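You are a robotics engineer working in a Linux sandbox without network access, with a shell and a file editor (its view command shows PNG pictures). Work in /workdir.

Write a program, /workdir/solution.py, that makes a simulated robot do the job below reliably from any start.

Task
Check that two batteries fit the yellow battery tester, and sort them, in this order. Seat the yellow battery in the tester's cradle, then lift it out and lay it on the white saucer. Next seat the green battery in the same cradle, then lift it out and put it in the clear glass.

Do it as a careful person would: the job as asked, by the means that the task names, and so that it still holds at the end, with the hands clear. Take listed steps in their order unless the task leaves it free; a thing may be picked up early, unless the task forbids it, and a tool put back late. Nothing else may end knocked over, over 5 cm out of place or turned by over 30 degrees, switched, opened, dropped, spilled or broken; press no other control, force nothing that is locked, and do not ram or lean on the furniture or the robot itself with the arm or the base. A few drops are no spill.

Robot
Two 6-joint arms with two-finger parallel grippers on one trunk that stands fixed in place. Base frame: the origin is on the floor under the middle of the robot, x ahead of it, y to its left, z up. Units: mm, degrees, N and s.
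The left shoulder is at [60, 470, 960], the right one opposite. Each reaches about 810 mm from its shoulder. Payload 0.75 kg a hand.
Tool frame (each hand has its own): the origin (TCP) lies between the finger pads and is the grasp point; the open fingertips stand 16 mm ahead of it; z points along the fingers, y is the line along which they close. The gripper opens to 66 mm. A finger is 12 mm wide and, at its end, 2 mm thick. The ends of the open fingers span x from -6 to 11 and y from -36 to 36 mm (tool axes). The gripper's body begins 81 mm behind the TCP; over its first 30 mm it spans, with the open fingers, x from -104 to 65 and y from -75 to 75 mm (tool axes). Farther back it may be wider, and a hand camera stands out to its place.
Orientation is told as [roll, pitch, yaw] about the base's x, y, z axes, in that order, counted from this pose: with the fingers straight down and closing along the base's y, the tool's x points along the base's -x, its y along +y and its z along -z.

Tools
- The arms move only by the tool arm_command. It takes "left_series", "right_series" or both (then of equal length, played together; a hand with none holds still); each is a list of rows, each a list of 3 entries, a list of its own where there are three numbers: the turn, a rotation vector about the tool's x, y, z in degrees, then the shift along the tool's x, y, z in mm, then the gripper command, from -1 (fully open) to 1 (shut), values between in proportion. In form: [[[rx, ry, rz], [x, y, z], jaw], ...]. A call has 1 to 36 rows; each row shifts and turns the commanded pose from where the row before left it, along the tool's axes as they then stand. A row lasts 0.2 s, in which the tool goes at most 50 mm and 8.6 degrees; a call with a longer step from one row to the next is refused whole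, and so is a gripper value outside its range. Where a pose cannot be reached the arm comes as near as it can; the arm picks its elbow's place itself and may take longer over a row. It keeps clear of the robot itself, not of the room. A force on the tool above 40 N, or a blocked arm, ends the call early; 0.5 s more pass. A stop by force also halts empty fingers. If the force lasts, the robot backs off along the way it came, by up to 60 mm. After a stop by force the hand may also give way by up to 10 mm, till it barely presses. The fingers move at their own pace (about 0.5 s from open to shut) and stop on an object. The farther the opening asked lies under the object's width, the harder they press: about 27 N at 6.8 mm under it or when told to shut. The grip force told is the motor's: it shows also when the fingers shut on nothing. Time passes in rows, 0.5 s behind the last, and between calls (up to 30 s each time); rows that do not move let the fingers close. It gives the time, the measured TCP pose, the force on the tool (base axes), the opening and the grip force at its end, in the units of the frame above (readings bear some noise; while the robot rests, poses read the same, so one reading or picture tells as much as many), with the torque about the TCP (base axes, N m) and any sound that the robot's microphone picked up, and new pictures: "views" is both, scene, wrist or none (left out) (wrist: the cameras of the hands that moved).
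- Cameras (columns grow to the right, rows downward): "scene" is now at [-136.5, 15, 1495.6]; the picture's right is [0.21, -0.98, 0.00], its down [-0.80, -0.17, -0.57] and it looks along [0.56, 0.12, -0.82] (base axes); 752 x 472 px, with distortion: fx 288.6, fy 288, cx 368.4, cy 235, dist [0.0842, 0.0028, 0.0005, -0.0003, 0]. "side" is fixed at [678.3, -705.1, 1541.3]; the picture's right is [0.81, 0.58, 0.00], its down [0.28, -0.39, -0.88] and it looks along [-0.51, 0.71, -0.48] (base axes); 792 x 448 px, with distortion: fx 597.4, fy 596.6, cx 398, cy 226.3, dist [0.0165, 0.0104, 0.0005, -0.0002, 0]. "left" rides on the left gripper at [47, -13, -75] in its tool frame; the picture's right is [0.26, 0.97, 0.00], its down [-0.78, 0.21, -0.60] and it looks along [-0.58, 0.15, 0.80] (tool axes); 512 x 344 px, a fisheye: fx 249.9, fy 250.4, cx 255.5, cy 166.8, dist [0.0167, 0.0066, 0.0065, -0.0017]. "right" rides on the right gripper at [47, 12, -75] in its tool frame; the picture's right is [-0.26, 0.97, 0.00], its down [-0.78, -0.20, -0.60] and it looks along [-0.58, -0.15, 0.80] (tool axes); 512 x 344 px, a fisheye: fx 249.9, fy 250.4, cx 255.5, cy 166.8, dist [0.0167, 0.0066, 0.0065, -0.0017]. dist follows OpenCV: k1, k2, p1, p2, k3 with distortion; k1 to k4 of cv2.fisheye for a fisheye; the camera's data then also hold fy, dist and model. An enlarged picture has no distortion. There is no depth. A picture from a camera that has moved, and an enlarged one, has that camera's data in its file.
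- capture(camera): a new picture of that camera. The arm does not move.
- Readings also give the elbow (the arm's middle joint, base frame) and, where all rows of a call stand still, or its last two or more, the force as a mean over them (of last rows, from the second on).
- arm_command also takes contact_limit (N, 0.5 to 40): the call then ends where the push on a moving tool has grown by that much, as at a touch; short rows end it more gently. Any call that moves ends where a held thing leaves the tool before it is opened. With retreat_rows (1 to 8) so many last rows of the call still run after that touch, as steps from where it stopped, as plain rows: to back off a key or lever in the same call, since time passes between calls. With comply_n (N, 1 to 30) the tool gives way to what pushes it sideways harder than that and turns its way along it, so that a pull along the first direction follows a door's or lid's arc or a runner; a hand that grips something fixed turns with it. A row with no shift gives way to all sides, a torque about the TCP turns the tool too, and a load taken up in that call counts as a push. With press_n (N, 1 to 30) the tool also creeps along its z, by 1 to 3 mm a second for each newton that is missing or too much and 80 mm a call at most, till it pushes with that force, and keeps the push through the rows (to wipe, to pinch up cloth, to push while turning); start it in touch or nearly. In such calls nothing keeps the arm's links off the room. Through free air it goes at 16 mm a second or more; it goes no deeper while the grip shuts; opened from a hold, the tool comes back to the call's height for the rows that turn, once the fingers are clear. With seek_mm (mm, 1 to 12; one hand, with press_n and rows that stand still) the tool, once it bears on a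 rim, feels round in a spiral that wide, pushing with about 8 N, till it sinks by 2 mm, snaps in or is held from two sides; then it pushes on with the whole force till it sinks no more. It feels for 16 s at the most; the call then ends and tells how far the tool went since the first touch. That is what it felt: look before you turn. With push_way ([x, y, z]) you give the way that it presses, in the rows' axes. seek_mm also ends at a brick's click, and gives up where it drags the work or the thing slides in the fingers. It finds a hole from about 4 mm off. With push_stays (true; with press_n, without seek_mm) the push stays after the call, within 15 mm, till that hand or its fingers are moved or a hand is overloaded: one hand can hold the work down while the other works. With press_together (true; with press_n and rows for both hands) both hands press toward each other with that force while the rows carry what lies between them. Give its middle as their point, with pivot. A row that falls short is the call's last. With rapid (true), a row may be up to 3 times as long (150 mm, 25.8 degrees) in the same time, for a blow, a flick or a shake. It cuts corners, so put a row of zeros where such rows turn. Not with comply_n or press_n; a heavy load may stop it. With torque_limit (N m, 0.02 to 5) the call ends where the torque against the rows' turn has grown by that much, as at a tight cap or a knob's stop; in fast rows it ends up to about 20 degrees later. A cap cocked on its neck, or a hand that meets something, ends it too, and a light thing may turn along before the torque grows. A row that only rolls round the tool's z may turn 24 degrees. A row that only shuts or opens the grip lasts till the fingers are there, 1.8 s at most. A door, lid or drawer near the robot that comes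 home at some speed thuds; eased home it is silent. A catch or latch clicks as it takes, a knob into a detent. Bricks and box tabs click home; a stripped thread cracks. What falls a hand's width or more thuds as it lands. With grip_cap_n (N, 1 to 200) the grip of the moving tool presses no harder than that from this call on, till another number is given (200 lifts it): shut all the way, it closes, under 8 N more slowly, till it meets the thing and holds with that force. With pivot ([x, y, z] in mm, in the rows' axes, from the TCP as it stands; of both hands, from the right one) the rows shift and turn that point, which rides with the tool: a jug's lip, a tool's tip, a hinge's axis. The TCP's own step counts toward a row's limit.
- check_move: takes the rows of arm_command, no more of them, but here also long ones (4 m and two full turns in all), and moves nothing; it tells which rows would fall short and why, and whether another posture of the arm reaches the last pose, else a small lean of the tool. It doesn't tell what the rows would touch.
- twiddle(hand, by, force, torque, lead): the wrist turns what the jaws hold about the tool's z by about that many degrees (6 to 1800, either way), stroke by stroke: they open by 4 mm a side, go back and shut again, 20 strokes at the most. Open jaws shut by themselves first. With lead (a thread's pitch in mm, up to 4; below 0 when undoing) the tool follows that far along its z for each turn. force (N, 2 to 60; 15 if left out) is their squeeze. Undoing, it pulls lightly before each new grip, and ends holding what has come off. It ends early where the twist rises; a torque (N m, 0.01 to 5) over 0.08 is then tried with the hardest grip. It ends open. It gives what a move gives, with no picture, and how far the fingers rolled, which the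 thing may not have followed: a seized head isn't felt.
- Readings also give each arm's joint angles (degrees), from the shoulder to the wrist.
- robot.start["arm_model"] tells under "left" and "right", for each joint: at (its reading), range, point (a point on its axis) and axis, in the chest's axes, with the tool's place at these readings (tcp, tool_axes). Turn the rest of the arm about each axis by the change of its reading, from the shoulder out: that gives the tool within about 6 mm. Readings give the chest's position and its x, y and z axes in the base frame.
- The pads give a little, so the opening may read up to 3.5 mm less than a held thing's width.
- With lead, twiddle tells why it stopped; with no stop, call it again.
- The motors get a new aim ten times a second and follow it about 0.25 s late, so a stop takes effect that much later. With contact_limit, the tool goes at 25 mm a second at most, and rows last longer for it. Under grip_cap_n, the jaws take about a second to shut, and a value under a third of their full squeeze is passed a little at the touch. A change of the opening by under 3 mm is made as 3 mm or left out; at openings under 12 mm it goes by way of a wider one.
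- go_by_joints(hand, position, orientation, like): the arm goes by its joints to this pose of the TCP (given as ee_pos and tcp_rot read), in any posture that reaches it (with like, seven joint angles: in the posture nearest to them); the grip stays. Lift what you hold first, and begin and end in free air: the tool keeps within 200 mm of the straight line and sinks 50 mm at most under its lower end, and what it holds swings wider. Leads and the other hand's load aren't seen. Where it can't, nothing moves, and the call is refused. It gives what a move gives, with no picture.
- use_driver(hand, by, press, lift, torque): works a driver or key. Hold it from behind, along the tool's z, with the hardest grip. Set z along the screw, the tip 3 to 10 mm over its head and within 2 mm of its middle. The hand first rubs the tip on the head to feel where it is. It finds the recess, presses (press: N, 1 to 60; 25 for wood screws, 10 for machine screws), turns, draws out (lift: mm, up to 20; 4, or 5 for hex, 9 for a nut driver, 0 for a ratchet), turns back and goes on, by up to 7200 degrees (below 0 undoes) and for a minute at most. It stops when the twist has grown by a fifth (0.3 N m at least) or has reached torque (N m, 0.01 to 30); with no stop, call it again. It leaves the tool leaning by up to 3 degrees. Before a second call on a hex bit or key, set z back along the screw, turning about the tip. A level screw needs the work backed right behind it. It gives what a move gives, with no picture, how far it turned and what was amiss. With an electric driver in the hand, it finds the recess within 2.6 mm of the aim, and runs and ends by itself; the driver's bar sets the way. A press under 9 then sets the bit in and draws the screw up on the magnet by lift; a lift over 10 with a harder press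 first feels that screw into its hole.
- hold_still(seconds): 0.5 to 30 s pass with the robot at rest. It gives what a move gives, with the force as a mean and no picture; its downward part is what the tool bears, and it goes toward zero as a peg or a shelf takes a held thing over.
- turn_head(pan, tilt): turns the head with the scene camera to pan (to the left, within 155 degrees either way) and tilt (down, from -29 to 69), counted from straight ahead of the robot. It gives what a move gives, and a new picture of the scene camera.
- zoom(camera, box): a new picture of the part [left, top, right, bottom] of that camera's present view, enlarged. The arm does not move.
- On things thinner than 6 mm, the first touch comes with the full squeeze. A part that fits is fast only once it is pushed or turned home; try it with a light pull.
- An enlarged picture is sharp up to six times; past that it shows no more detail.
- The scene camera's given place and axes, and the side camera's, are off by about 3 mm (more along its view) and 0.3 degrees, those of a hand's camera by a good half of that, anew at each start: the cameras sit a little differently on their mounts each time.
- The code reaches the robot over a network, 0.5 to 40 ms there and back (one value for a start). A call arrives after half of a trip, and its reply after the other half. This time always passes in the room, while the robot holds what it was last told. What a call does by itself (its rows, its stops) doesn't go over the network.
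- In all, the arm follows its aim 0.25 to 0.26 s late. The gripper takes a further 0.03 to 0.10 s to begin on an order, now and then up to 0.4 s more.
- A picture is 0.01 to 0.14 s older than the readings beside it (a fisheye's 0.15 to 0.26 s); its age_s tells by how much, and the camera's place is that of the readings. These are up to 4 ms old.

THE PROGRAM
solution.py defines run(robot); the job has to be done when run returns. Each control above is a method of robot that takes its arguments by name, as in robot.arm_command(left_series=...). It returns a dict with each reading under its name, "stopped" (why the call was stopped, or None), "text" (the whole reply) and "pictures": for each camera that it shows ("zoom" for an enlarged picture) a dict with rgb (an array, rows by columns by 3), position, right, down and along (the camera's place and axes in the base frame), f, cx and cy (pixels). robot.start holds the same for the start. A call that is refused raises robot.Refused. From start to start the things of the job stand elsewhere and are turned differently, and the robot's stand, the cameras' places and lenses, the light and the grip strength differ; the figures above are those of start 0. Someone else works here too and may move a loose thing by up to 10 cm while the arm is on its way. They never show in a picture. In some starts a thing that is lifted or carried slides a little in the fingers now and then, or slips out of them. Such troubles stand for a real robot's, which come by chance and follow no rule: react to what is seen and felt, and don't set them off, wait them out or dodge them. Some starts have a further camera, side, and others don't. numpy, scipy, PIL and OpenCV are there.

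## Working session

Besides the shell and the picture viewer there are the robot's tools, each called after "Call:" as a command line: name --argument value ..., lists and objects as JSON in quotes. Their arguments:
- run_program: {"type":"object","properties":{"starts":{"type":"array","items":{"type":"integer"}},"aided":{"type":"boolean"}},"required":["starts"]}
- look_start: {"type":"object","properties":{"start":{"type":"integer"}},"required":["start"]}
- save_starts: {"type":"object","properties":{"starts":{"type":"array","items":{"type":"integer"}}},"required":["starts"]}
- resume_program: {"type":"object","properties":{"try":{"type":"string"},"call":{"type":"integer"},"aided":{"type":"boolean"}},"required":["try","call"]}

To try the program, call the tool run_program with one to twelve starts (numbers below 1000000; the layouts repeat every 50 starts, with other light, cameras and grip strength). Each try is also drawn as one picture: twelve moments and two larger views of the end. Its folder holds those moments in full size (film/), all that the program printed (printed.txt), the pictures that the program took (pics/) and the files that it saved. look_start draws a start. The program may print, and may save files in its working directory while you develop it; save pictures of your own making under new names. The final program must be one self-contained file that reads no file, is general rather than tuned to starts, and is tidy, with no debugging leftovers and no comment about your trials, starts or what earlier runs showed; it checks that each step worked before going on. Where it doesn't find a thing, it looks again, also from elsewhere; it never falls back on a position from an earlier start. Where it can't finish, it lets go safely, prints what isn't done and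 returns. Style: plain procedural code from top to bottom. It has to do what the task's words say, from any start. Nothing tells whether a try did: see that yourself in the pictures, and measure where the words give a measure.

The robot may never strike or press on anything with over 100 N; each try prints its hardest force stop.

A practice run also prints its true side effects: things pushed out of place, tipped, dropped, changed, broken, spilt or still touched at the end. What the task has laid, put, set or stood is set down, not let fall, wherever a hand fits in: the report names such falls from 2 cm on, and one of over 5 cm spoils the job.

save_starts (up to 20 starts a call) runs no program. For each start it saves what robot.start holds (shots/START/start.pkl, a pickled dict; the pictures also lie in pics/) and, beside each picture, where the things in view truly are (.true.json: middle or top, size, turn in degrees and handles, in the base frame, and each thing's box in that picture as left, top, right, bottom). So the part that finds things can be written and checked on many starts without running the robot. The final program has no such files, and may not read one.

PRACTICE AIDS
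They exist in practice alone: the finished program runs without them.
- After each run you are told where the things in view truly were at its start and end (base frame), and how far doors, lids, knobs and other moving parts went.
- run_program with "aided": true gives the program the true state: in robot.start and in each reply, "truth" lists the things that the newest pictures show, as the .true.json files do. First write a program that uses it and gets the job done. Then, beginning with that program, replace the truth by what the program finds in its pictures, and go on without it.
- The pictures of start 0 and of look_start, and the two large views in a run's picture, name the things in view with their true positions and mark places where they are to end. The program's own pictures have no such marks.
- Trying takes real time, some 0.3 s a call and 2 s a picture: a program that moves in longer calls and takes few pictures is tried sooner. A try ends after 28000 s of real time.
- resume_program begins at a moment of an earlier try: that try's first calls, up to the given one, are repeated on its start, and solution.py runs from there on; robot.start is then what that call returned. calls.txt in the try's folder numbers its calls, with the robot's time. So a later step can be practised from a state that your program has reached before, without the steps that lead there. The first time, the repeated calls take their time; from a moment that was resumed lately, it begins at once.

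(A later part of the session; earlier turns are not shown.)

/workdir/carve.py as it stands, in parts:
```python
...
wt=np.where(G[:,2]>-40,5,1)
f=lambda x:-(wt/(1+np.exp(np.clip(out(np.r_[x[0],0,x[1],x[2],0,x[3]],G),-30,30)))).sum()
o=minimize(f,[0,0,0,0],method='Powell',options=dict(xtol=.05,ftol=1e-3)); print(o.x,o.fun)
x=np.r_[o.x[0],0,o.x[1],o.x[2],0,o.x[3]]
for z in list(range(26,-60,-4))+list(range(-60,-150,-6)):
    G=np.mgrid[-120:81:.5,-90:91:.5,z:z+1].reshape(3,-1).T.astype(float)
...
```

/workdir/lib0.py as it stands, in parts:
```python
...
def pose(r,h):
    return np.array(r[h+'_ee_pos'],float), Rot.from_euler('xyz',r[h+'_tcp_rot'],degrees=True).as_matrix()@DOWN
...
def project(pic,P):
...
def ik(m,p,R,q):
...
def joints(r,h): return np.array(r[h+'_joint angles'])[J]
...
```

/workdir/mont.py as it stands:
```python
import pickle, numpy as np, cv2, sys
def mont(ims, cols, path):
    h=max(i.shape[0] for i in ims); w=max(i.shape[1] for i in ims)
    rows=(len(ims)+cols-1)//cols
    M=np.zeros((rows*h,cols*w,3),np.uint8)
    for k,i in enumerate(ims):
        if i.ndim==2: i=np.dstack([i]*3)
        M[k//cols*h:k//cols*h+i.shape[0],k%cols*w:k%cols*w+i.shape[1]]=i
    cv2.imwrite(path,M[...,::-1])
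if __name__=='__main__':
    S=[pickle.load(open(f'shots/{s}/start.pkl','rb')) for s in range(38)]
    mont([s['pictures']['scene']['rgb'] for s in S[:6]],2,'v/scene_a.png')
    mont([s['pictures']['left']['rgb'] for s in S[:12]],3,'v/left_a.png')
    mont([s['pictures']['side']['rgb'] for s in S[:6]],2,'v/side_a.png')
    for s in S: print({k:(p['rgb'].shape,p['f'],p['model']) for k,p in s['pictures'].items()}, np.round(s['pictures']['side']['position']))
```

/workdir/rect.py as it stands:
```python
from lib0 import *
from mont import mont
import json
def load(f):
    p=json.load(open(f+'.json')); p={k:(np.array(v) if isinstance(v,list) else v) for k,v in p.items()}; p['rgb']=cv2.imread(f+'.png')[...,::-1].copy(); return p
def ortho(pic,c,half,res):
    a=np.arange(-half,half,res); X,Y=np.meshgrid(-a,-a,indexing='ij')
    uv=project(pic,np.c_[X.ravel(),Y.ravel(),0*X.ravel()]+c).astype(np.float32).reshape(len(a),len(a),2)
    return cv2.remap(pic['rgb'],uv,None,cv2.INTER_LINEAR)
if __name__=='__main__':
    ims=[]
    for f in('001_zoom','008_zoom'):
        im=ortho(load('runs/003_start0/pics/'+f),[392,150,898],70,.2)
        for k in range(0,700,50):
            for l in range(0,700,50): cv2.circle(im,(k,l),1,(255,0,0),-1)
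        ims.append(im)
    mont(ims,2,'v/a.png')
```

View /workdir/v/a.png

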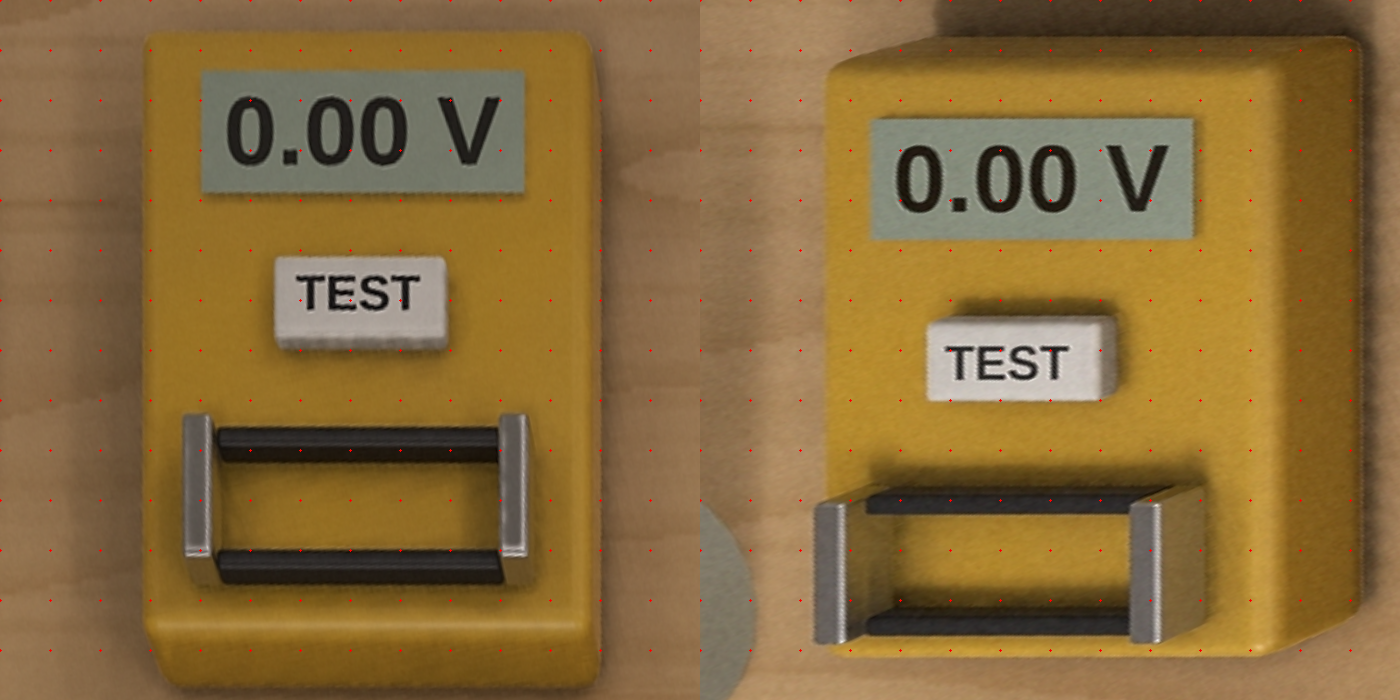

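```bash
cd /workdir && sed -i "s/method='Powell',options=dict(xtol=.05,ftol=1e-3))/method='Nelder-Mead',options=dict(xatol=.05,fatol=1,initial_simplex=np.vstack([np.zeros(4),3*np.eye(4)])))/" carve.py && sed -i 's/range(-60,-150,-6)/range(-60,-140,-7)/' carve.py && python3 carve.py
cat > vis0.py <<'E'
from lib0 import *
from scipy.ndimage import map_coordinates, gaussian_filter1d
from scipy.optimize import least_squares
def cam_of(pic):
    T=np.eye(4);U,_,V=np.linalg.svd(np.array([pic['right'],pic['down'],pic['along']]).T);T[:3,:3]=U@V;T[:3,3]=pic['position'];return T
def pix(pic,c):
    return project(dict(pic,position=np.zeros(3),right=[1,0,0],down=[0,1,0],along=[0,0,1]),c)
def tf(x):
    T=np.eye(4);T[:3,:3]=cv2.Rodrigues(np.radians(x[3:6]))[0];T[:3,3]=x[:3];return T
def ap(T,P): return np.asarray(P)@T[:3,:3].T+T[:3,3]
E
cat > an2.py <<'E'
from vis0 import *
from mont import mont
ims=[]
for st in (0,1,16):
    s,log=pickle.load(open(f'runs/004_start{st}/log.pkl','rb'))
    for k in (1,):
        im=log[k][2]['pictures']['left']['rgb']; f=cv2.GaussianBlur(im.astype(np.float32),(0,0),.7)+4
        ims+=[im,np.clip((np.log(f[...,1]/f[...,2]))*150,0,255).astype(np.uint8),np.clip((np.log(f[...,1]/f[...,0]))*150+128,0,255).astype(np.uint8)]
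mont(ims,3,'v/a.png')
E
python3 an2.py
```

```text
[  -0.7   -1.8  665.4 -337.7] -84405.41976310311
26 x -39.5 41.5 y -61.5 62.0 in -17.0 16.5 circle [ 1.2 -0.2 64.7]
22 x -41.0 42.5 y -64.0 63.5 in -17.0 16.5 circle [ 0.6 -0.5 67. ]
18 x -42.5 43.0 y -66.0 66.0 in -17.0 17.0 circle [ 0.5  0.  69.1]
14 x -44.5 44.5 y -67.5 67.5 in -17.0 17.0 circle [-0.1 -0.3 70.9]
10 x -46.0 45.5 y -70.0 70.0 in -17.0 17.0 circle [-0.5 -0.2 73.4]
6 x -48.0 46.5 y -72.0 71.5 in -17.5 17.0 circle [-0.5 -0.2 75.4]
2 x -50.0 48.0 y -73.5 73.5 in -17.5 18.0 circle [-1.   0.  77.4]
-2 x -52.0 48.0 y -76.0 76.0 in -17.5 18.0 circle [-1.8 -0.4 79.7]
-6 x -53.5 50.0 y -78.0 77.5 in -17.5 18.5 circle [-1.8 -0.2 81.8]
-10 x -55.5 51.0 y -79.5 80.0 in -18.0 18.5 circle [-2.5 -0.2 83.9]
-14 x -57.0 51.5 y -82.0 81.5 in -18.0 19.0 circle [-2.8 -0.2 85.8]
-18 x -59.0 52.5 y -83.5 83.0 in -19.5 19.0 circle [-3.  -0.1 87.6]
-22 x -60.5 53.5 y -85.0 84.5 in -21.0 20.0 circle [-3.1 -0.1 89.5]
-26 x -62.5 55.0 y -86.5 86.0 in -20.5 20.0 circle [-3.7 -0.3 91.2]
-30 x -64.0 57.5 y -88.0 87.5 in -21.5 21.0 circle [-3.6 -0.2 93.1]
-34 x -65.5 68.0 y -89.5 89.0 in -2.5 20.5 circle [-2.7 -0.4 95.1]
-38 x -67.0 72.5 y -90.0 90.0 in -1.0 21.5 circle [-1.7  0.1 96.9]
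-42 x -68.0 76.0 y -90.0 90.5 in -0.5 21.5 circle [-0.5 -0.2 99.1]
-46 x -77.5 79.5 y -90.0 90.5 in -0.5 0.5 circle [  0.8  -0.5 101.1]
-50 x -79.0 80.5 y -90.0 90.5 in -0.5 0.5 circle [  1.2  -0.5 102.6]
-54 x -80.5 80.5 y -90.0 90.5 in -0.5 0.5 circle [  1.3  -0.5 103.9]
-58 x -82.0 80.5 y -90.0 90.5 in -0.5 0.5 circle [  2.    0.2 105.2]
-60 x -83.0 80.5 y -90.0 90.5 in -0.5 0.5 circle [  1.    0.  105.7]
-67 x -83.0 80.5 y -86.5 87.0 in -0.5 0.5 circle [  0.5   0.  106.5]
-74 x -73.5 72.0 y -90.0 90.5 in -20.0 19.0 circle [ -0.8  -0.2 105.1]
-81 x -65.0 63.5 y -90.0 90.5 in -23.0 22.0 circle [ -1.2   0.  101. ]
-88 x -58.0 55.5 y -90.0 90.5 in -25.5 24.5 circle [-0.6 -0.1 96.9]
-95 x -58.0 56.5 y -90.0 90.5 in -26.0 25.0 circle [-1.2  0.  96.8]
-102 x -57.5 56.0 y -90.0 90.5 in -25.5 25.0 circle [-1.2 -0.5 97. ]
-109 x -57.5 56.0 y -90.0 90.5 in -25.5 24.5 circle [-1.  -0.2 96.9]
-116 x -62.5 73.0 y -90.0 90.5 in -9.5 25.5 circle [-0.6  0.1 95.6]
-123 x -61.0 71.5 y -90.0 90.5 in -0.5 0.5 circle [  0.2  -0.2 102.5]
-130 x -73.5 75.5 y -90.0 90.5 in -0.5 0.5 circle [ -2.5  -0.1 108.9]
-137 x -81.5 77.5 y -90.0 90.5 in -0.5 0.5 circle [ -2.2   0.1 109.2]
```

View /workdir/v/a.png

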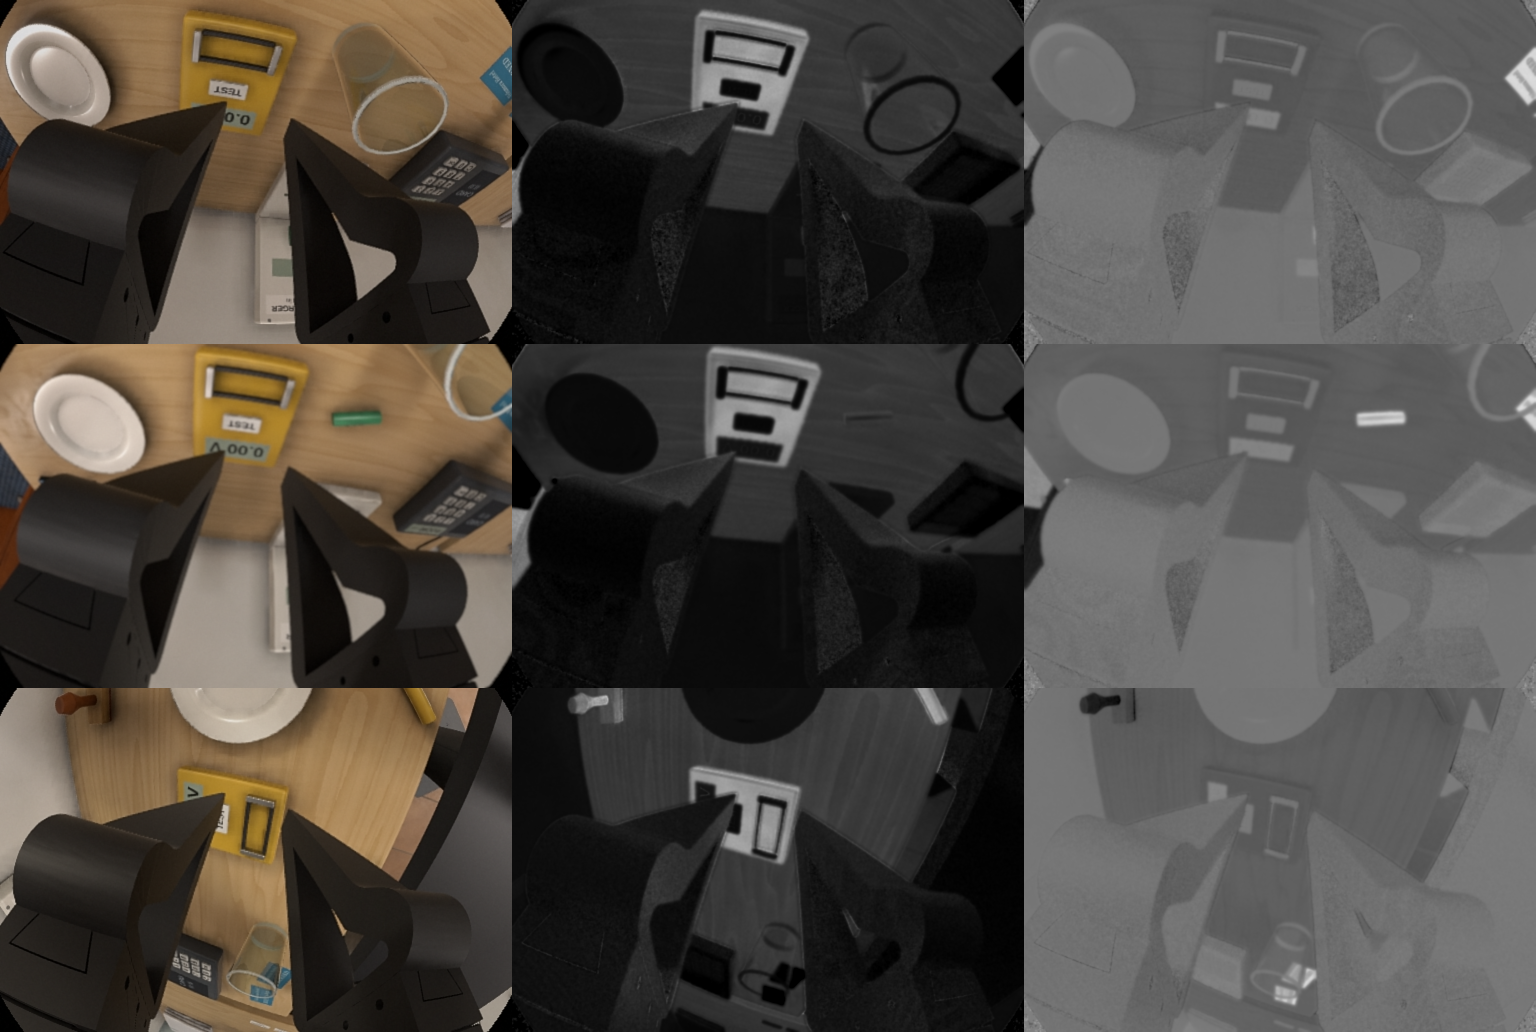

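```bash
cd /workdir && sed -i "s/np.r_\[x\[0\],0,x\[1\],x\[2\],0,x\[3\]\]/np.r_[x[0],0,x[1],.46*x[2],0,.89*x[2]]/; s/np.r_\[o.x\[0\],0,o.x\[1\],o.x\[2\],0,o.x\[3\]\]/np.r_[o.x[0],0,o.x[1],.46*o.x[2],0,.89*o.x[2]]/" carve.py && python3 carve.py; cat > an3.py <<'E'
from vis0 import *
from rect import load
from mont import mont
ims=[]
s=pickle.load(open('shots/0/start.pkl','rb')); p,R=pose(s,'left'); T=np.eye(4);T[:3,:3]=R;T[:3,3]=p
M=np.linalg.inv(T)@cam_of(s['pictures']['left']); print(M)
for f,gap in(('024',65.9),('029',33),('034',20)):
    pic=load(f'runs/003_start0/pics/{f}_zoom'); im=(255*(pic['rgb']/255.)**.55).astype(np.uint8)
    im=cv2.resize(im,None,fx=2,fy=2,interpolation=cv2.INTER_CUBIC)
    for sg in(-1,1):
        for x,z in((3,16),(-3,16),(0,16),(0,0),(10,0),(-10,0)):
            u=pix(pic,ap(np.linalg.inv(M),[[x,sg*gap/2,z]]))[0]*2+.5
            cv2.circle(im,(int(u[0]),int(u[1])),2,(255,0,0) if x>0 else (0,255,255),-1)
    ims.append(im[420:900])
mont(ims,1,'v/a.png')
E
python3 an3.py
```

```text
[-0.4 -0.7  7.6 -7.3] -17482.96966942844
14 x -2.5 9.0 y -10.5 10.0 in -6.0 6.0 circle [ 3.3 -0.1 10.7]
10 x -4.0 10.5 y -12.5 12.0 in -6.0 6.0 circle [ 3.  -0.2 13. ]
6 x -6.0 11.5 y -14.5 14.5 in -6.5 6.0 circle [ 2.8  0.  15.1]
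2 x -8.0 12.5 y -16.5 16.0 in -6.5 6.5 circle [ 2.2  0.  17.4]
-2 x -9.5 13.5 y -18.5 18.0 in -6.5 6.5 circle [ 2.   0.  19.5]
-6 x -11.5 14.5 y -20.5 20.0 in -6.5 6.5 circle [ 1.5  0.  21.5]
-10 x -13.5 15.5 y -22.5 22.5 in -7.0 7.0 circle [ 1.  -0.2 23.5]
-14 x -15.0 16.5 y -24.5 24.5 in -7.0 7.0 circle [ 0.8  0.  25.7]
-18 x -17.0 17.5 y -26.5 26.5 in -7.0 7.0 circle [ 0.2 -0.2 28. ]
-22 x -19.0 18.5 y -28.5 28.5 in -7.5 7.0 circle [ 0.   0.  29.8]
-26 x -20.5 19.5 y -30.5 30.5 in -7.5 7.5 circle [-0.2  0.  32.2]
-30 x -22.5 21.0 y -32.5 32.5 in -7.5 8.0 circle [-0.6 -0.2 34.2]
-34 x -120.0 21.5 y -34.0 61.0 in -8.5 8.5 circle [-51.   15.2  82.8]
-38 x -120.0 24.0 y -35.5 62.0 in -9.0 9.0 circle [-50.   15.2  84.2]
-42 x -120.0 30.5 y -80.0 63.5 in -0.5 1.0 circle [-60.1  -8.2  93.5]
-46 x -120.0 33.5 y -80.0 60.5 in -0.5 0.5 circle [-57.2  -9.8  94.2]
-50 x -120.0 33.5 y -38.0 55.0 in -0.5 0.5 circle [-46.5  10.8  85.8]
-54 x -29.0 29.5 y -38.0 38.0 in -7.5 7.5 circle [-0.1 -0.1 42.2]
-58 x -23.0 23.0 y -37.5 37.5 in -9.5 9.5 circle [ 0.2 -0.2 40. ]
-60 x -22.5 22.5 y -37.5 37.0 in -10.5 10.0 circle [-0.2 -0.1 38.7]
-67 x -120.0 22.5 y -80.0 78.5 in -10.5 10.5 circle [-68.7  -0.7  94.4]
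-74 x -120.0 58.0 y -80.0 88.5 in -0.5 0.5 circle [-48.6   0.  107.2]
-81 x -120.0 63.0 y -90.0 87.0 in -0.5 0.5 circle [-48.4  -4.2 111.7]
-88 x -120.0 58.0 y -90.0 90.5 in -0.5 0.5 circle [-32.2   0.7  94.1]
-95 x -120.0 32.0 y -90.0 89.0 in -0.5 0.5 circle [-34.8   0.2  94.7]
-102 x -120.0 20.5 y -90.0 34.5 in -0.5 0.5 circle [-53.2 -19.   75.9]
-109 x -120.0 13.5 y -90.0 47.5 in -0.5 0.5 circle [-57.5 -18.5  75.2]
-116 x -120.0 13.5 y -89.0 30.0 in -0.5 0.5 circle [-54.8 -38.1  82.7]
-123 x -120.0 13.5 y -29.5 31.0 in -0.5 0.5 circle [-53.3   0.   66.8]
-130 x -118.5 19.5 y -25.5 25.0 in -0.5 0.5 circle [-49.5  -4.5  69.3]
-137 x -96.0 19.5 y -25.5 19.5 in -0.5 0.5 circle [-38.2  -0.2  57.9]
[[ 2.55346340e-01 -7.75126322e-01 -5.77907805e-01  4.76224467e+01]
 [ 9.66849590e-01  2.04923686e-01  1.52342226e-01 -1.35478545e+01]
 [ 3.42528369e-04 -5.97649954e-01  8.01757080e-01 -7.47904286e+01]
 [ 0.00000000e+00  0.00000000e+00  0.00000000e+00  1.00000000e+00]]
```

View /workdir/v/a.png

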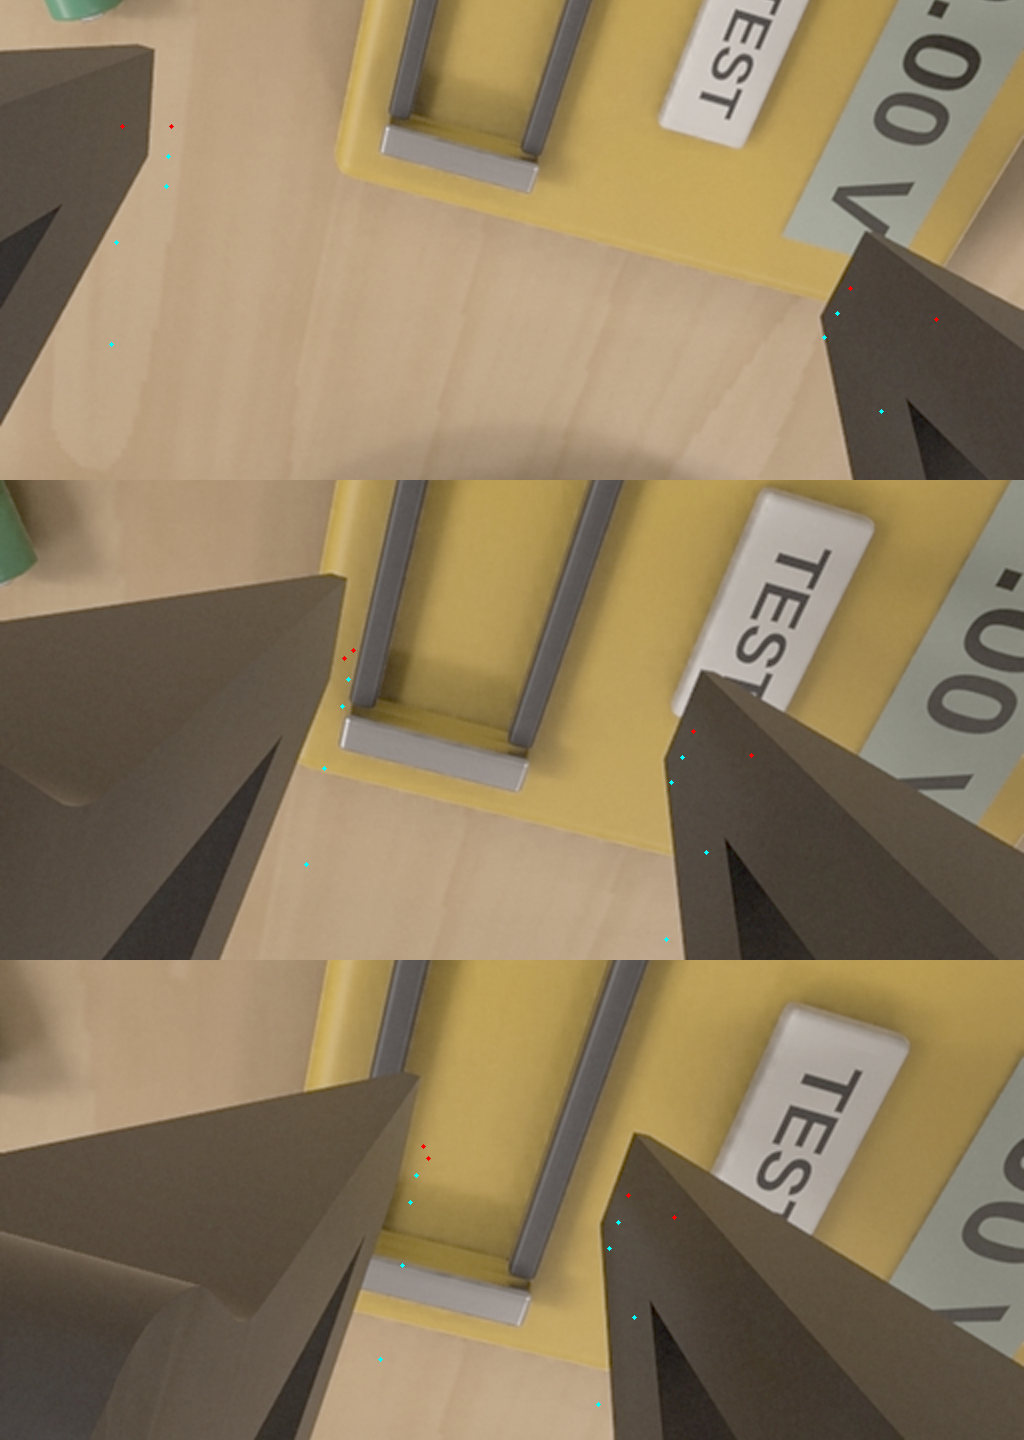

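```bash
cd /workdir && cat >> vis0.py <<'E'
inv=np.linalg.inv
def unit(v): return v/np.linalg.norm(v,axis=-1,keepdims=True)
def tint(rgb,kind):
    f=np.log(cv2.GaussianBlur(rgb.astype(np.float32),(0,0),.7)+5)
    r,g,b=f[...,0],f[...,1],f[...,2]
    if kind=='yellow': return np.clip((g-b-.45)/.6,0,1)
    if kind=='green': return np.clip(np.minimum((g-r+.05)/.5,(g-b+.05)/.2),0,1)
    if kind=='pale': return np.clip((b-r+.75)/.6,0,1.3)
    if kind=='dark': return np.clip((np.log(130)-r)/.8,0,1)
def box_outline(c,h,r,axes,eye,sign=1,step=2.5):
    c=np.array(c,float);h=np.maximum(np.array(h,float)-r,0);P=[];N=[];I=np.eye(3)
    for a in axes:
        b,d=(a+1)%3,(a+2)%3
        for s in(-1,1):
            for t in(-1,1):
                if (s*(eye-c)[b]>h[b])==(t*(eye-c)[d]>h[d]):continue
                p=c+s*h[b]*I[b]+t*h[d]*I[d]+np.outer(np.linspace(1.5-h[a],h[a]-1.5,int(2*h[a]/step)),I[a])
                n=unit(np.cross(I[a],p-eye));n*=np.sign(n@(s*I[b]+t*I[d]))[:,None]
                P.append(p+r*n);N.append(sign*n)
    return np.vstack(P),np.vstack(N)
PARTS=[[[38,0,-9],[60,45,9],4,(0,1),1],[[12,0,2],[2,25,2],.8,(1,),-1],[[-12,0,2],[2,25,2],.8,(1,),-1],[[40,0,2],[8,17,2],1,(0,1),-1],[[76,0,.4],[12,32,0],0,(0,1),-1],[[0,31,7.7],[14,3,0],0,(0,),-1],[[0,-31,7.7],[14,3,0],0,(0,),-1]]
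def tester_outline(eye):
    o=[box_outline(c,h,r,a,eye,s) for c,h,r,a,s in PARTS]
    return np.vstack([a for a,b in o]),np.vstack([b for a,b in o])
def sample(im,uv,cval=np.nan): return map_coordinates(im,[uv[...,1],uv[...,0]],order=1,cval=cval)
def drawn(pic,T,outline):
    P,N=outline(inv(T)[:3,3]);uv=pix(pic,ap(T,P));n=pix(pic,ap(T,P+N))-uv
    return P,uv,unit(n),np.median(np.linalg.norm(n,axis=1))
def coarse(pic,F,T,outline,span,off):
    P,uv,n,k=drawn(pic,T,outline)
    g=np.linspace(-span*k,span*k,41);S=np.stack(np.meshgrid(g,g),-1).reshape(-1,1,2)
    sc=np.nan_to_num(sample(F,uv-off*k*n+S)-sample(F,uv+off*k*n+S)).sum(1)
    d=S[sc.argmax(),0]
    c=ap(T,P.mean(0));u0=pix(pic,[c])[0]
    e=unit(np.array([np.cross([0,1,0],c),np.cross(c,[1,0,0])]));Jm=(pix(pic,c+e)-u0).T
    T=T.copy();T[:3,3]+=np.linalg.solve(Jm,d)@e;return T
def edges(F,C,uv,n,reach):
    t=np.arange(-reach-2,reach+2.01,.5);Q=uv[:,None]+t[:,None]*n[:,None]
    f=sample(F,Q);drop=np.nan_to_num(f[:,:-8]-f[:,8:]);tt=t[4:-4]
    fine=np.nan_to_num(f[:,3:-5]-f[:,5:-3])
    i=((drop+fine)*(1-.4*abs(tt)/reach)).argmax(1);rows=np.arange(len(uv))
    ok=drop[rows,i]>.25
    c=np.stack([sample(ch,Q,0) for ch in C],-1)
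    way=c[rows,i]-c[rows,i+8]
    g=np.einsum('ijk,ik->ij',c[:,:-1]-c[:,1:],way);tm=(t[1:]+t[:-1])/2
    g=np.maximum(g,0)**3*(abs(tm-tt[i][:,None])<2.3)+1e-9
    return (g*tm).sum(1)/g.sum(1),ok
def fit(pic,F,T,outline,prior,reaches=(10,7,4,3,2.5,2.5),T0=None):
    C=cv2.split(cv2.GaussianBlur(pic['rgb'].astype(np.float32),(0,0),.6))
    T0=T if T0 is None else T0
    D=inv(T0)@T;x=np.r_[D[:3,3],np.degrees(cv2.Rodrigues(D[:3,:3])[0].ravel())];W0=np.diag(1/np.array(prior,float)**2)
    for reach in reaches:
        P,uv,n,k=drawn(pic,T0@tf(x),outline);d,ok=edges(F,C,uv,n,reach);goal=uv+d[:,None]*n
        res=lambda x:((pix(pic,ap(T0@tf(x),P))-goal)*n).sum(1)
        for it in range(3):
            r=res(x);Jm=np.stack([res(x+e*.01)-r for e in np.eye(6)],1)*100
            w=ok/(1+(r/(reach/5))**2)
            H=Jm.T@(Jm*w[:,None])+W0;x=x-np.linalg.solve(H,Jm.T@(w*r)+W0@x)
    r=res(x);vis=np.isfinite(sample(F,uv+2*n)+sample(F,uv-2*n))
    good=ok&(abs(r)<1)
    return T0@tf(x),dict(n=good.sum(),share=good.sum()/max(1,vis.sum()),rms=np.sqrt(np.mean(r[good]**2)),sd=np.sqrt(np.diag(inv(H))),uv=uv,good=good,r=r,P=P)
def Tof(r,h):
    T=np.eye(4);T[:3,3],T[:3,:3]=pose(r,h);return T
def finger_mask(pic,M,gap):
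    m=np.zeros(pic['rgb'].shape[:2],np.uint8)
    for s in(-1,1):
        pts=[]
        for z,x0,x1,y0,y1 in((17,-3,10,-2,3),(-36,-26,23,0,24),(-46,-34,35,0,28),(-62,-34,33,0,28)):
            pts.append([[x,s*(gap/2+y),z] for x in np.linspace(x0,x1,5) for y in np.linspace(y0,y1,3)])
        for a,b in zip(pts,pts[1:]):
            cv2.fillConvexPoly(m,cv2.convexHull(pix(pic,ap(inv(M),a+b)).astype(np.int32)),1)
    return cv2.dilate(m,np.ones((7,7)))>0
def vec(T): return np.r_[T[:3,3],Rot.from_matrix(T[:3,:3]).as_rotvec(degrees=True)]
E
cat > an4.py <<'E'
from vis0 import *
from mont import mont
np.set_printoptions(precision=1,suppress=True,linewidth=170)
ims=[];out={}
for st in (0,1,16):
    s,log=pickle.load(open(f'runs/004_start{st}/log.pkl','rb'));m=s['arm_model']['left']
    W=tf(np.r_[[t for t in s['truth'] if t['name']=='battery tester cradle'][0]['top'],0,0,0]);o=[]
    for k,(tag,qc,r) in enumerate(log):
        pic=(r.get('pictures') or {}).get('left')
        if not pic:continue
        A=Tof(r,'left');M=inv(A)@cam_of(pic)
        F=tint(pic['rgb'],'yellow');mk=finger_mask(pic,M,r['left_finger_gap']);F[mk]=np.nan
        T=inv(cam_of(pic))@W
        T=coarse(pic,F,T,tester_outline,30,1.8)
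        T,q=fit(pic,F,T,tester_outline,[20,20,20,6,6,6])
        At=W@inv(T)@inv(M)
        if st==0 or (tag=='view' and k<8): print(st,tag,joints(r,'left'),q['n'],'%.2f %.2f'%(q['share'],q['rms']),'dp',At[:3,3]-A[:3,3],'dr',vec(At@inv(A))[3:],'sd',q['sd'][2:5])
        im=pic['rgb'].copy();im[mk]//=2
        for u,g in zip(q['uv'],q['good']):cv2.circle(im,tuple(np.round(u).astype(int)),0,(0,0,255) if g else (255,0,0),-1)
        if k in(0,3):ims.append(im)
        o.append((tag,ik(m,*pose(r,'left'),joints(r,'left')),A,M,T,q,qc))
    out[st]=(m,W,o)
mont(ims,3,'v/a.png');pickle.dump(out,open('fits.pkl','wb'))
E
time python3 an4.py
```

```text
0 view [ 44.7  19.4  63.5  22.7  99.6 151. ] 147 0.98 0.32 dp [ 4.1 16.   7.8] dr [-3.1  3.   0.2] sd [1.4 0.8 1.1]
0 view [ 58.7   4.6  93.2 -17.6  75.7  59.3] 264 0.95 0.32 dp [2.2 5.1 2.1] dr [1.  1.  1.4] sd [0.4 0.5 0.3]
0 view [ 62.   15.7  73.7 -12.4  82.1 146.8] 183 1.02 0.31 dp [-0.7  8.9  2.2] dr [-0.6  1.2  0.7] sd [0.7 0.5 0.5]
0 view [36.5  0.5 91.   6.6 83.7 -1.5] 202 0.91 0.37 dp [  3.4 -12.4  10.8] dr [6.8 2.  1.7] sd [1.2 0.8 0.6]
0 view [ 39.6  15.9  73.6  22.2  95.9 -55.3] 329 0.97 0.40 dp [1.7 1.6 2.5] dr [0.3 1.1 0.6] sd [0.6 0.5 0.4]
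0 view [ 54.1  13.   76.1  11.  105.3  64.1] 43 1.43 0.26 dp [-2.5  3.6  5.1] dr [1.6 0.1 0.3] sd [17.3  2.7  5.7]
0 view [ 54.2  17.8  70.   -5.1 105.8 147.4] 130 1.02 0.27 dp [-2.7  3.   1.3] dr [1.7 0.5 0.6] sd [1.3 0.9 0.6]
0 view [ 49.3   7.3  81.4 -17.   91.1 -40.6] 155 1.13 0.30 dp [10.6 12.3  9.1] dr [-1.3  4.   0.6] sd [2.5 1.1 1.1]
0 view [ 36.8  -1.8  93.3  -0.1  68.7 -94.2] 175 1.04 0.24 dp [ 3.3  3.9 -4.3] dr [-1.6  1.8  0.6] sd [1.8 0.8 0.8]
0 view [ 45.4  -7.3 101.3  -8.4  66.9 -43.4] 258 0.97 0.31 dp [1.8 2.8 0.2] dr [-0.2  0.9  1.3] sd [0.9 0.4 0.5]
0 view [ 47.4  -4.9  93.    4.6  91.6 -30.6] 84 0.94 0.39 dp [17.7 -9.5 22.4] dr [5.5 6.3 0.8] sd [2.3 1.  1.6]
0 view [ 50.1  18.7  61.7 -11.9  97.7 -79.9] 277 0.99 0.33 dp [3.4 1.7 2.7] dr [0.3 1.6 1.1] sd [0.8 0.8 0.8]
0 view [ 61.5   9.5  80.4 -18.2  96.1   2. ] 193 0.99 0.28 dp [2.1 3.2 3.3] dr [0.9 0.6 1.3] sd [1.3 0.8 0.7]
0 view [53.1 -1.8 98.9  4.6 62.7  3.5] 332 0.95 0.29 dp [2.5 4.6 0.3] dr [0.2 1.1 0.9] sd [0.5 0.4 0.2]
0 view [ 43.    5.9  81.8  -2.3 102.2 -50.9] 109 1.00 0.23 dp [ 1.1 -0.7  3.3] dr [1.3 0.6 0.9] sd [2.1 1.3 1. ]
0 view [ 48.1  12.2  78.1 -10.1  83.3 -45.7] 270 0.96 0.45 dp [2.9 0.1 3.1] dr [1.5 1.1 0.9] sd [0.8 0.6 0.6]
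0 view [ 44.3  12.7  77.2  14.   90.7 -13.7] 272 1.01 0.35 dp [1.7 1.6 1.3] dr [1.  0.7 0.9] sd [0.6 0.7 0.4]
0 view [ 38.3   9.3  82.5   3.9  91.  -46.9] 153 0.97 0.26 dp [2.4 2.3 1.6] dr [0.2 1.3 0.9] sd [1.1 0.5 1. ]
0 view [ 63.    9.8  81.4 -11.9  77.2 152.8] 128 0.91 0.34 dp [ 0.5 22.8  3.4] dr [-6.2  1.4  0.7] sd [1.9 1.  0.9]
0 view [ 46.9  18.4  65.1  -5.6 117.5   2.6] 87 1.06 0.33 dp [11.8 -1.2 12.4] dr [2.3 4.  1.2] sd [11.8  2.   3.2]
0 view [ 54.4   5.2  88.5  -4.6  93.5 -22.5] 111 1.06 0.26 dp [1.9 5.2 7.6] dr [0.9 1.2 0.5] sd [1.1 1.3 1.5]
0 step [ 50.6  16.9  75.6   2.9  95.1 -39.2] 289 0.99 0.39 dp [2.5 0.7 1.8] dr [1.1 1.1 1.1] sd [0.6 0.6 0.4]
0 step [ 51.   17.4  76.1   3.3  95.5 -38.9] 255 0.94 0.38 dp [2.7 0.9 1.9] dr [1.2 1.1 1. ] sd [0.7 0.7 0.4]
0 step [ 50.7  17.4  76.1   2.8  95.3 -39.1] 260 0.96 0.39 dp [ 3.  -0.   1.8] dr [1.6 1.2 1.1] sd [0.7 0.7 0.4]
0 step [ 49.9  17.4  75.5   1.7  94.7 -39.9] 284 0.99 0.38 dp [2.7 0.8 1.9] dr [1.2 1.1 1.1] sd [0.5 0.6 0.3]
0 step [ 48.9  17.4  74.1   0.8  93.8 -40.8] 317 0.98 0.35 dp [2.4 1.5 1.7] dr [0.9 1.  1.1] sd [0.4 0.5 0.3]
0 step [ 48.1  16.4  73.3   0.   92.9 -42. ] 320 0.98 0.35 dp [2.7 1.  1.9] dr [1.  1.2 1.1] sd [0.5 0.5 0.4]
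0 step [ 47.1  15.3  72.8  -0.9  91.6 -42.9] 321 1.01 0.36 dp [3.3 1.8 2.5] dr [0.7 1.4 0.9] sd [0.6 0.5 0.5]
0 step [ 46.8  15.   72.4  -0.9  91.3 -43.2] 330 0.99 0.36 dp [3.  1.3 2.3] dr [0.9 1.4 0.9] sd [0.6 0.5 0.5]
0 step [ 46.7  14.9  72.1  -1.2  91.2 -43.4] 335 0.99 0.35 dp [3.  0.2 2.5] dr [1.2 1.4 1. ] sd [0.6 0.5 0.5]
0 step [ 47.6  14.9  72.6  -0.5  91.9 -42.5] 335 0.98 0.33 dp [2.5 1.  2.1] dr [0.9 1.2 1. ] sd [0.6 0.5 0.4]
0 step [ 48.5  14.9  73.    0.5  93.1 -41.5] 344 1.00 0.34 dp [2.8 1.4 2.1] dr [0.9 1.2 0.9] sd [0.5 0.5 0.4]
0 step [ 49.4  15.9  74.2   1.5  94.1 -40.5] 328 0.98 0.35 dp [2.3 1.5 2.2] dr [0.9 1.  1.1] sd [0.5 0.5 0.3]
0 step [ 50.2  16.6  75.4   2.3  94.6 -39.6] 304 1.00 0.37 dp [2.1 1.5 1.5] dr [0.9 1.  1. ] sd [0.6 0.6 0.3]
0 step [ 50.6  17.1  75.8   2.9  95.1 -39.2] 275 0.99 0.39 dp [2.4 1.4 1.6] dr [1.  1.1 1. ] sd [0.7 0.7 0.4]
1 view [ 39.5  11.9  74.3  22.4  98.4 145.2] 130 0.96 0.37 dp [ 3.  14.   2.8] dr [-3.6 -1.1 -0.4] sd [1.8 0.9 1.4]
1 view [ 54.   -2.9 102.2 -17.1  73.   55.4] 315 1.00 0.35 dp [ 0.2 -2.7  5.7] dr [ 1.  -2.7 -1.4] sd [0.4 0.4 0.2]
1 view [ 58.4   7.5  85.3 -11.9  78.3 143.9] 147 0.78 0.40 dp [12.  -3.7 12.7] dr [-0.6  2.8 -1.5] sd [1.3 0.9 1.2]
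1 view [29.3 -4.6 96.9  7.4 83.8 -8.4] 191 0.93 0.31 dp [  3.7 -14.9  10.9] dr [ 9.6 -1.1 -0.3] sd [1.2 0.8 0.6]
1 view [ 34.2  10.2  82.1  21.4  95.6 -61.2] 301 0.90 0.33 dp [ 2.8  0.9 -3.3] dr [ 1.8 -2.2 -0.5] sd [0.5 0.4 0.4]
1 view [ 49.5   5.2  86.6   9.9 103.4  58.6] 68 0.97 0.14 dp [ 2.9 -4.3  8.1] dr [ 2.2 -1.2 -0.3] sd [11.5  2.1  3.7]
1 view [ 50.4  10.   81.5  -6.3 101.9 143.9] 171 0.96 0.29 dp [-0.3 -5.9  0.9] dr [ 2.2 -3.  -1.2] sd [0.9 0.9 0.4]
1 view [ 43.8  -0.1  90.3 -16.8  88.  -45.6] 129 1.09 0.31 dp [23.2 10.  15.2] dr [-0.8  3.5 -1.4] sd [3.1 1.4 1.5]
16 view [ 56.4  16.5  74.5 -16.8  80.2  55.2] 309 0.97 0.31 dp [ 0.3 -3.3  3.9] dr [ 2.3 -3.  -1.6] sd [0.5 0.5 0.3]
16 view [ 59.4  33.3  45.7 -11.8  91.9 141.8] 172 0.91 0.26 dp [-1.2 -2.9  5.3] dr [ 0.4 -2.2 -1.3] sd [1.  0.5 0.7]
16 view [37.8 14.7 72.6  6.8 88.2  0.7] 188 0.92 0.36 dp [  4.5 -15.4   9.6] dr [ 9.4 -1.3 -1. ] sd [1.2 0.8 0.6]
16 view [ 40.1  34.1  44.6  23.2 105.9 -50.3] 319 0.98 0.38 dp [ 2.2 -3.4 -4.9] dr [ 2.3 -2.9 -0.6] sd [0.6 0.5 0.4]
16 view [ 52.6  29.9  50.7  11.6 114.1  64.4] 69 1.00 0.15 dp [ 4.3 -6.3  6.4] dr [ 2.5 -0.6 -0.2] sd [14.6  2.4  5.4]
16 view [ 53.   38.1  36.7  -6.3 118.6 144.6] 179 0.99 0.31 dp [-2.3 -5.3 -0.4] dr [ 1.9 -2.8 -0.9] sd [0.9 0.8 0.4]
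16 view [ 48.6  22.5  60.2 -17.2  96.8 -43.3] 127 1.01 0.31 dp [20.3 -8.3 20.8] dr [ 4.6  3.4 -0.5] sd [3.1 1.5 1.5]
16 view [ 38.1  12.1  76.   -0.8  72.4 -92.6] 156 1.03 0.20 dp [ 5.  -1.3 -2.2] dr [ 1.2 -2.5 -1.6] sd [2.  0.9 0.9]
real	0m10.291s
user	0m8.973s
sys	0m0.523s
```

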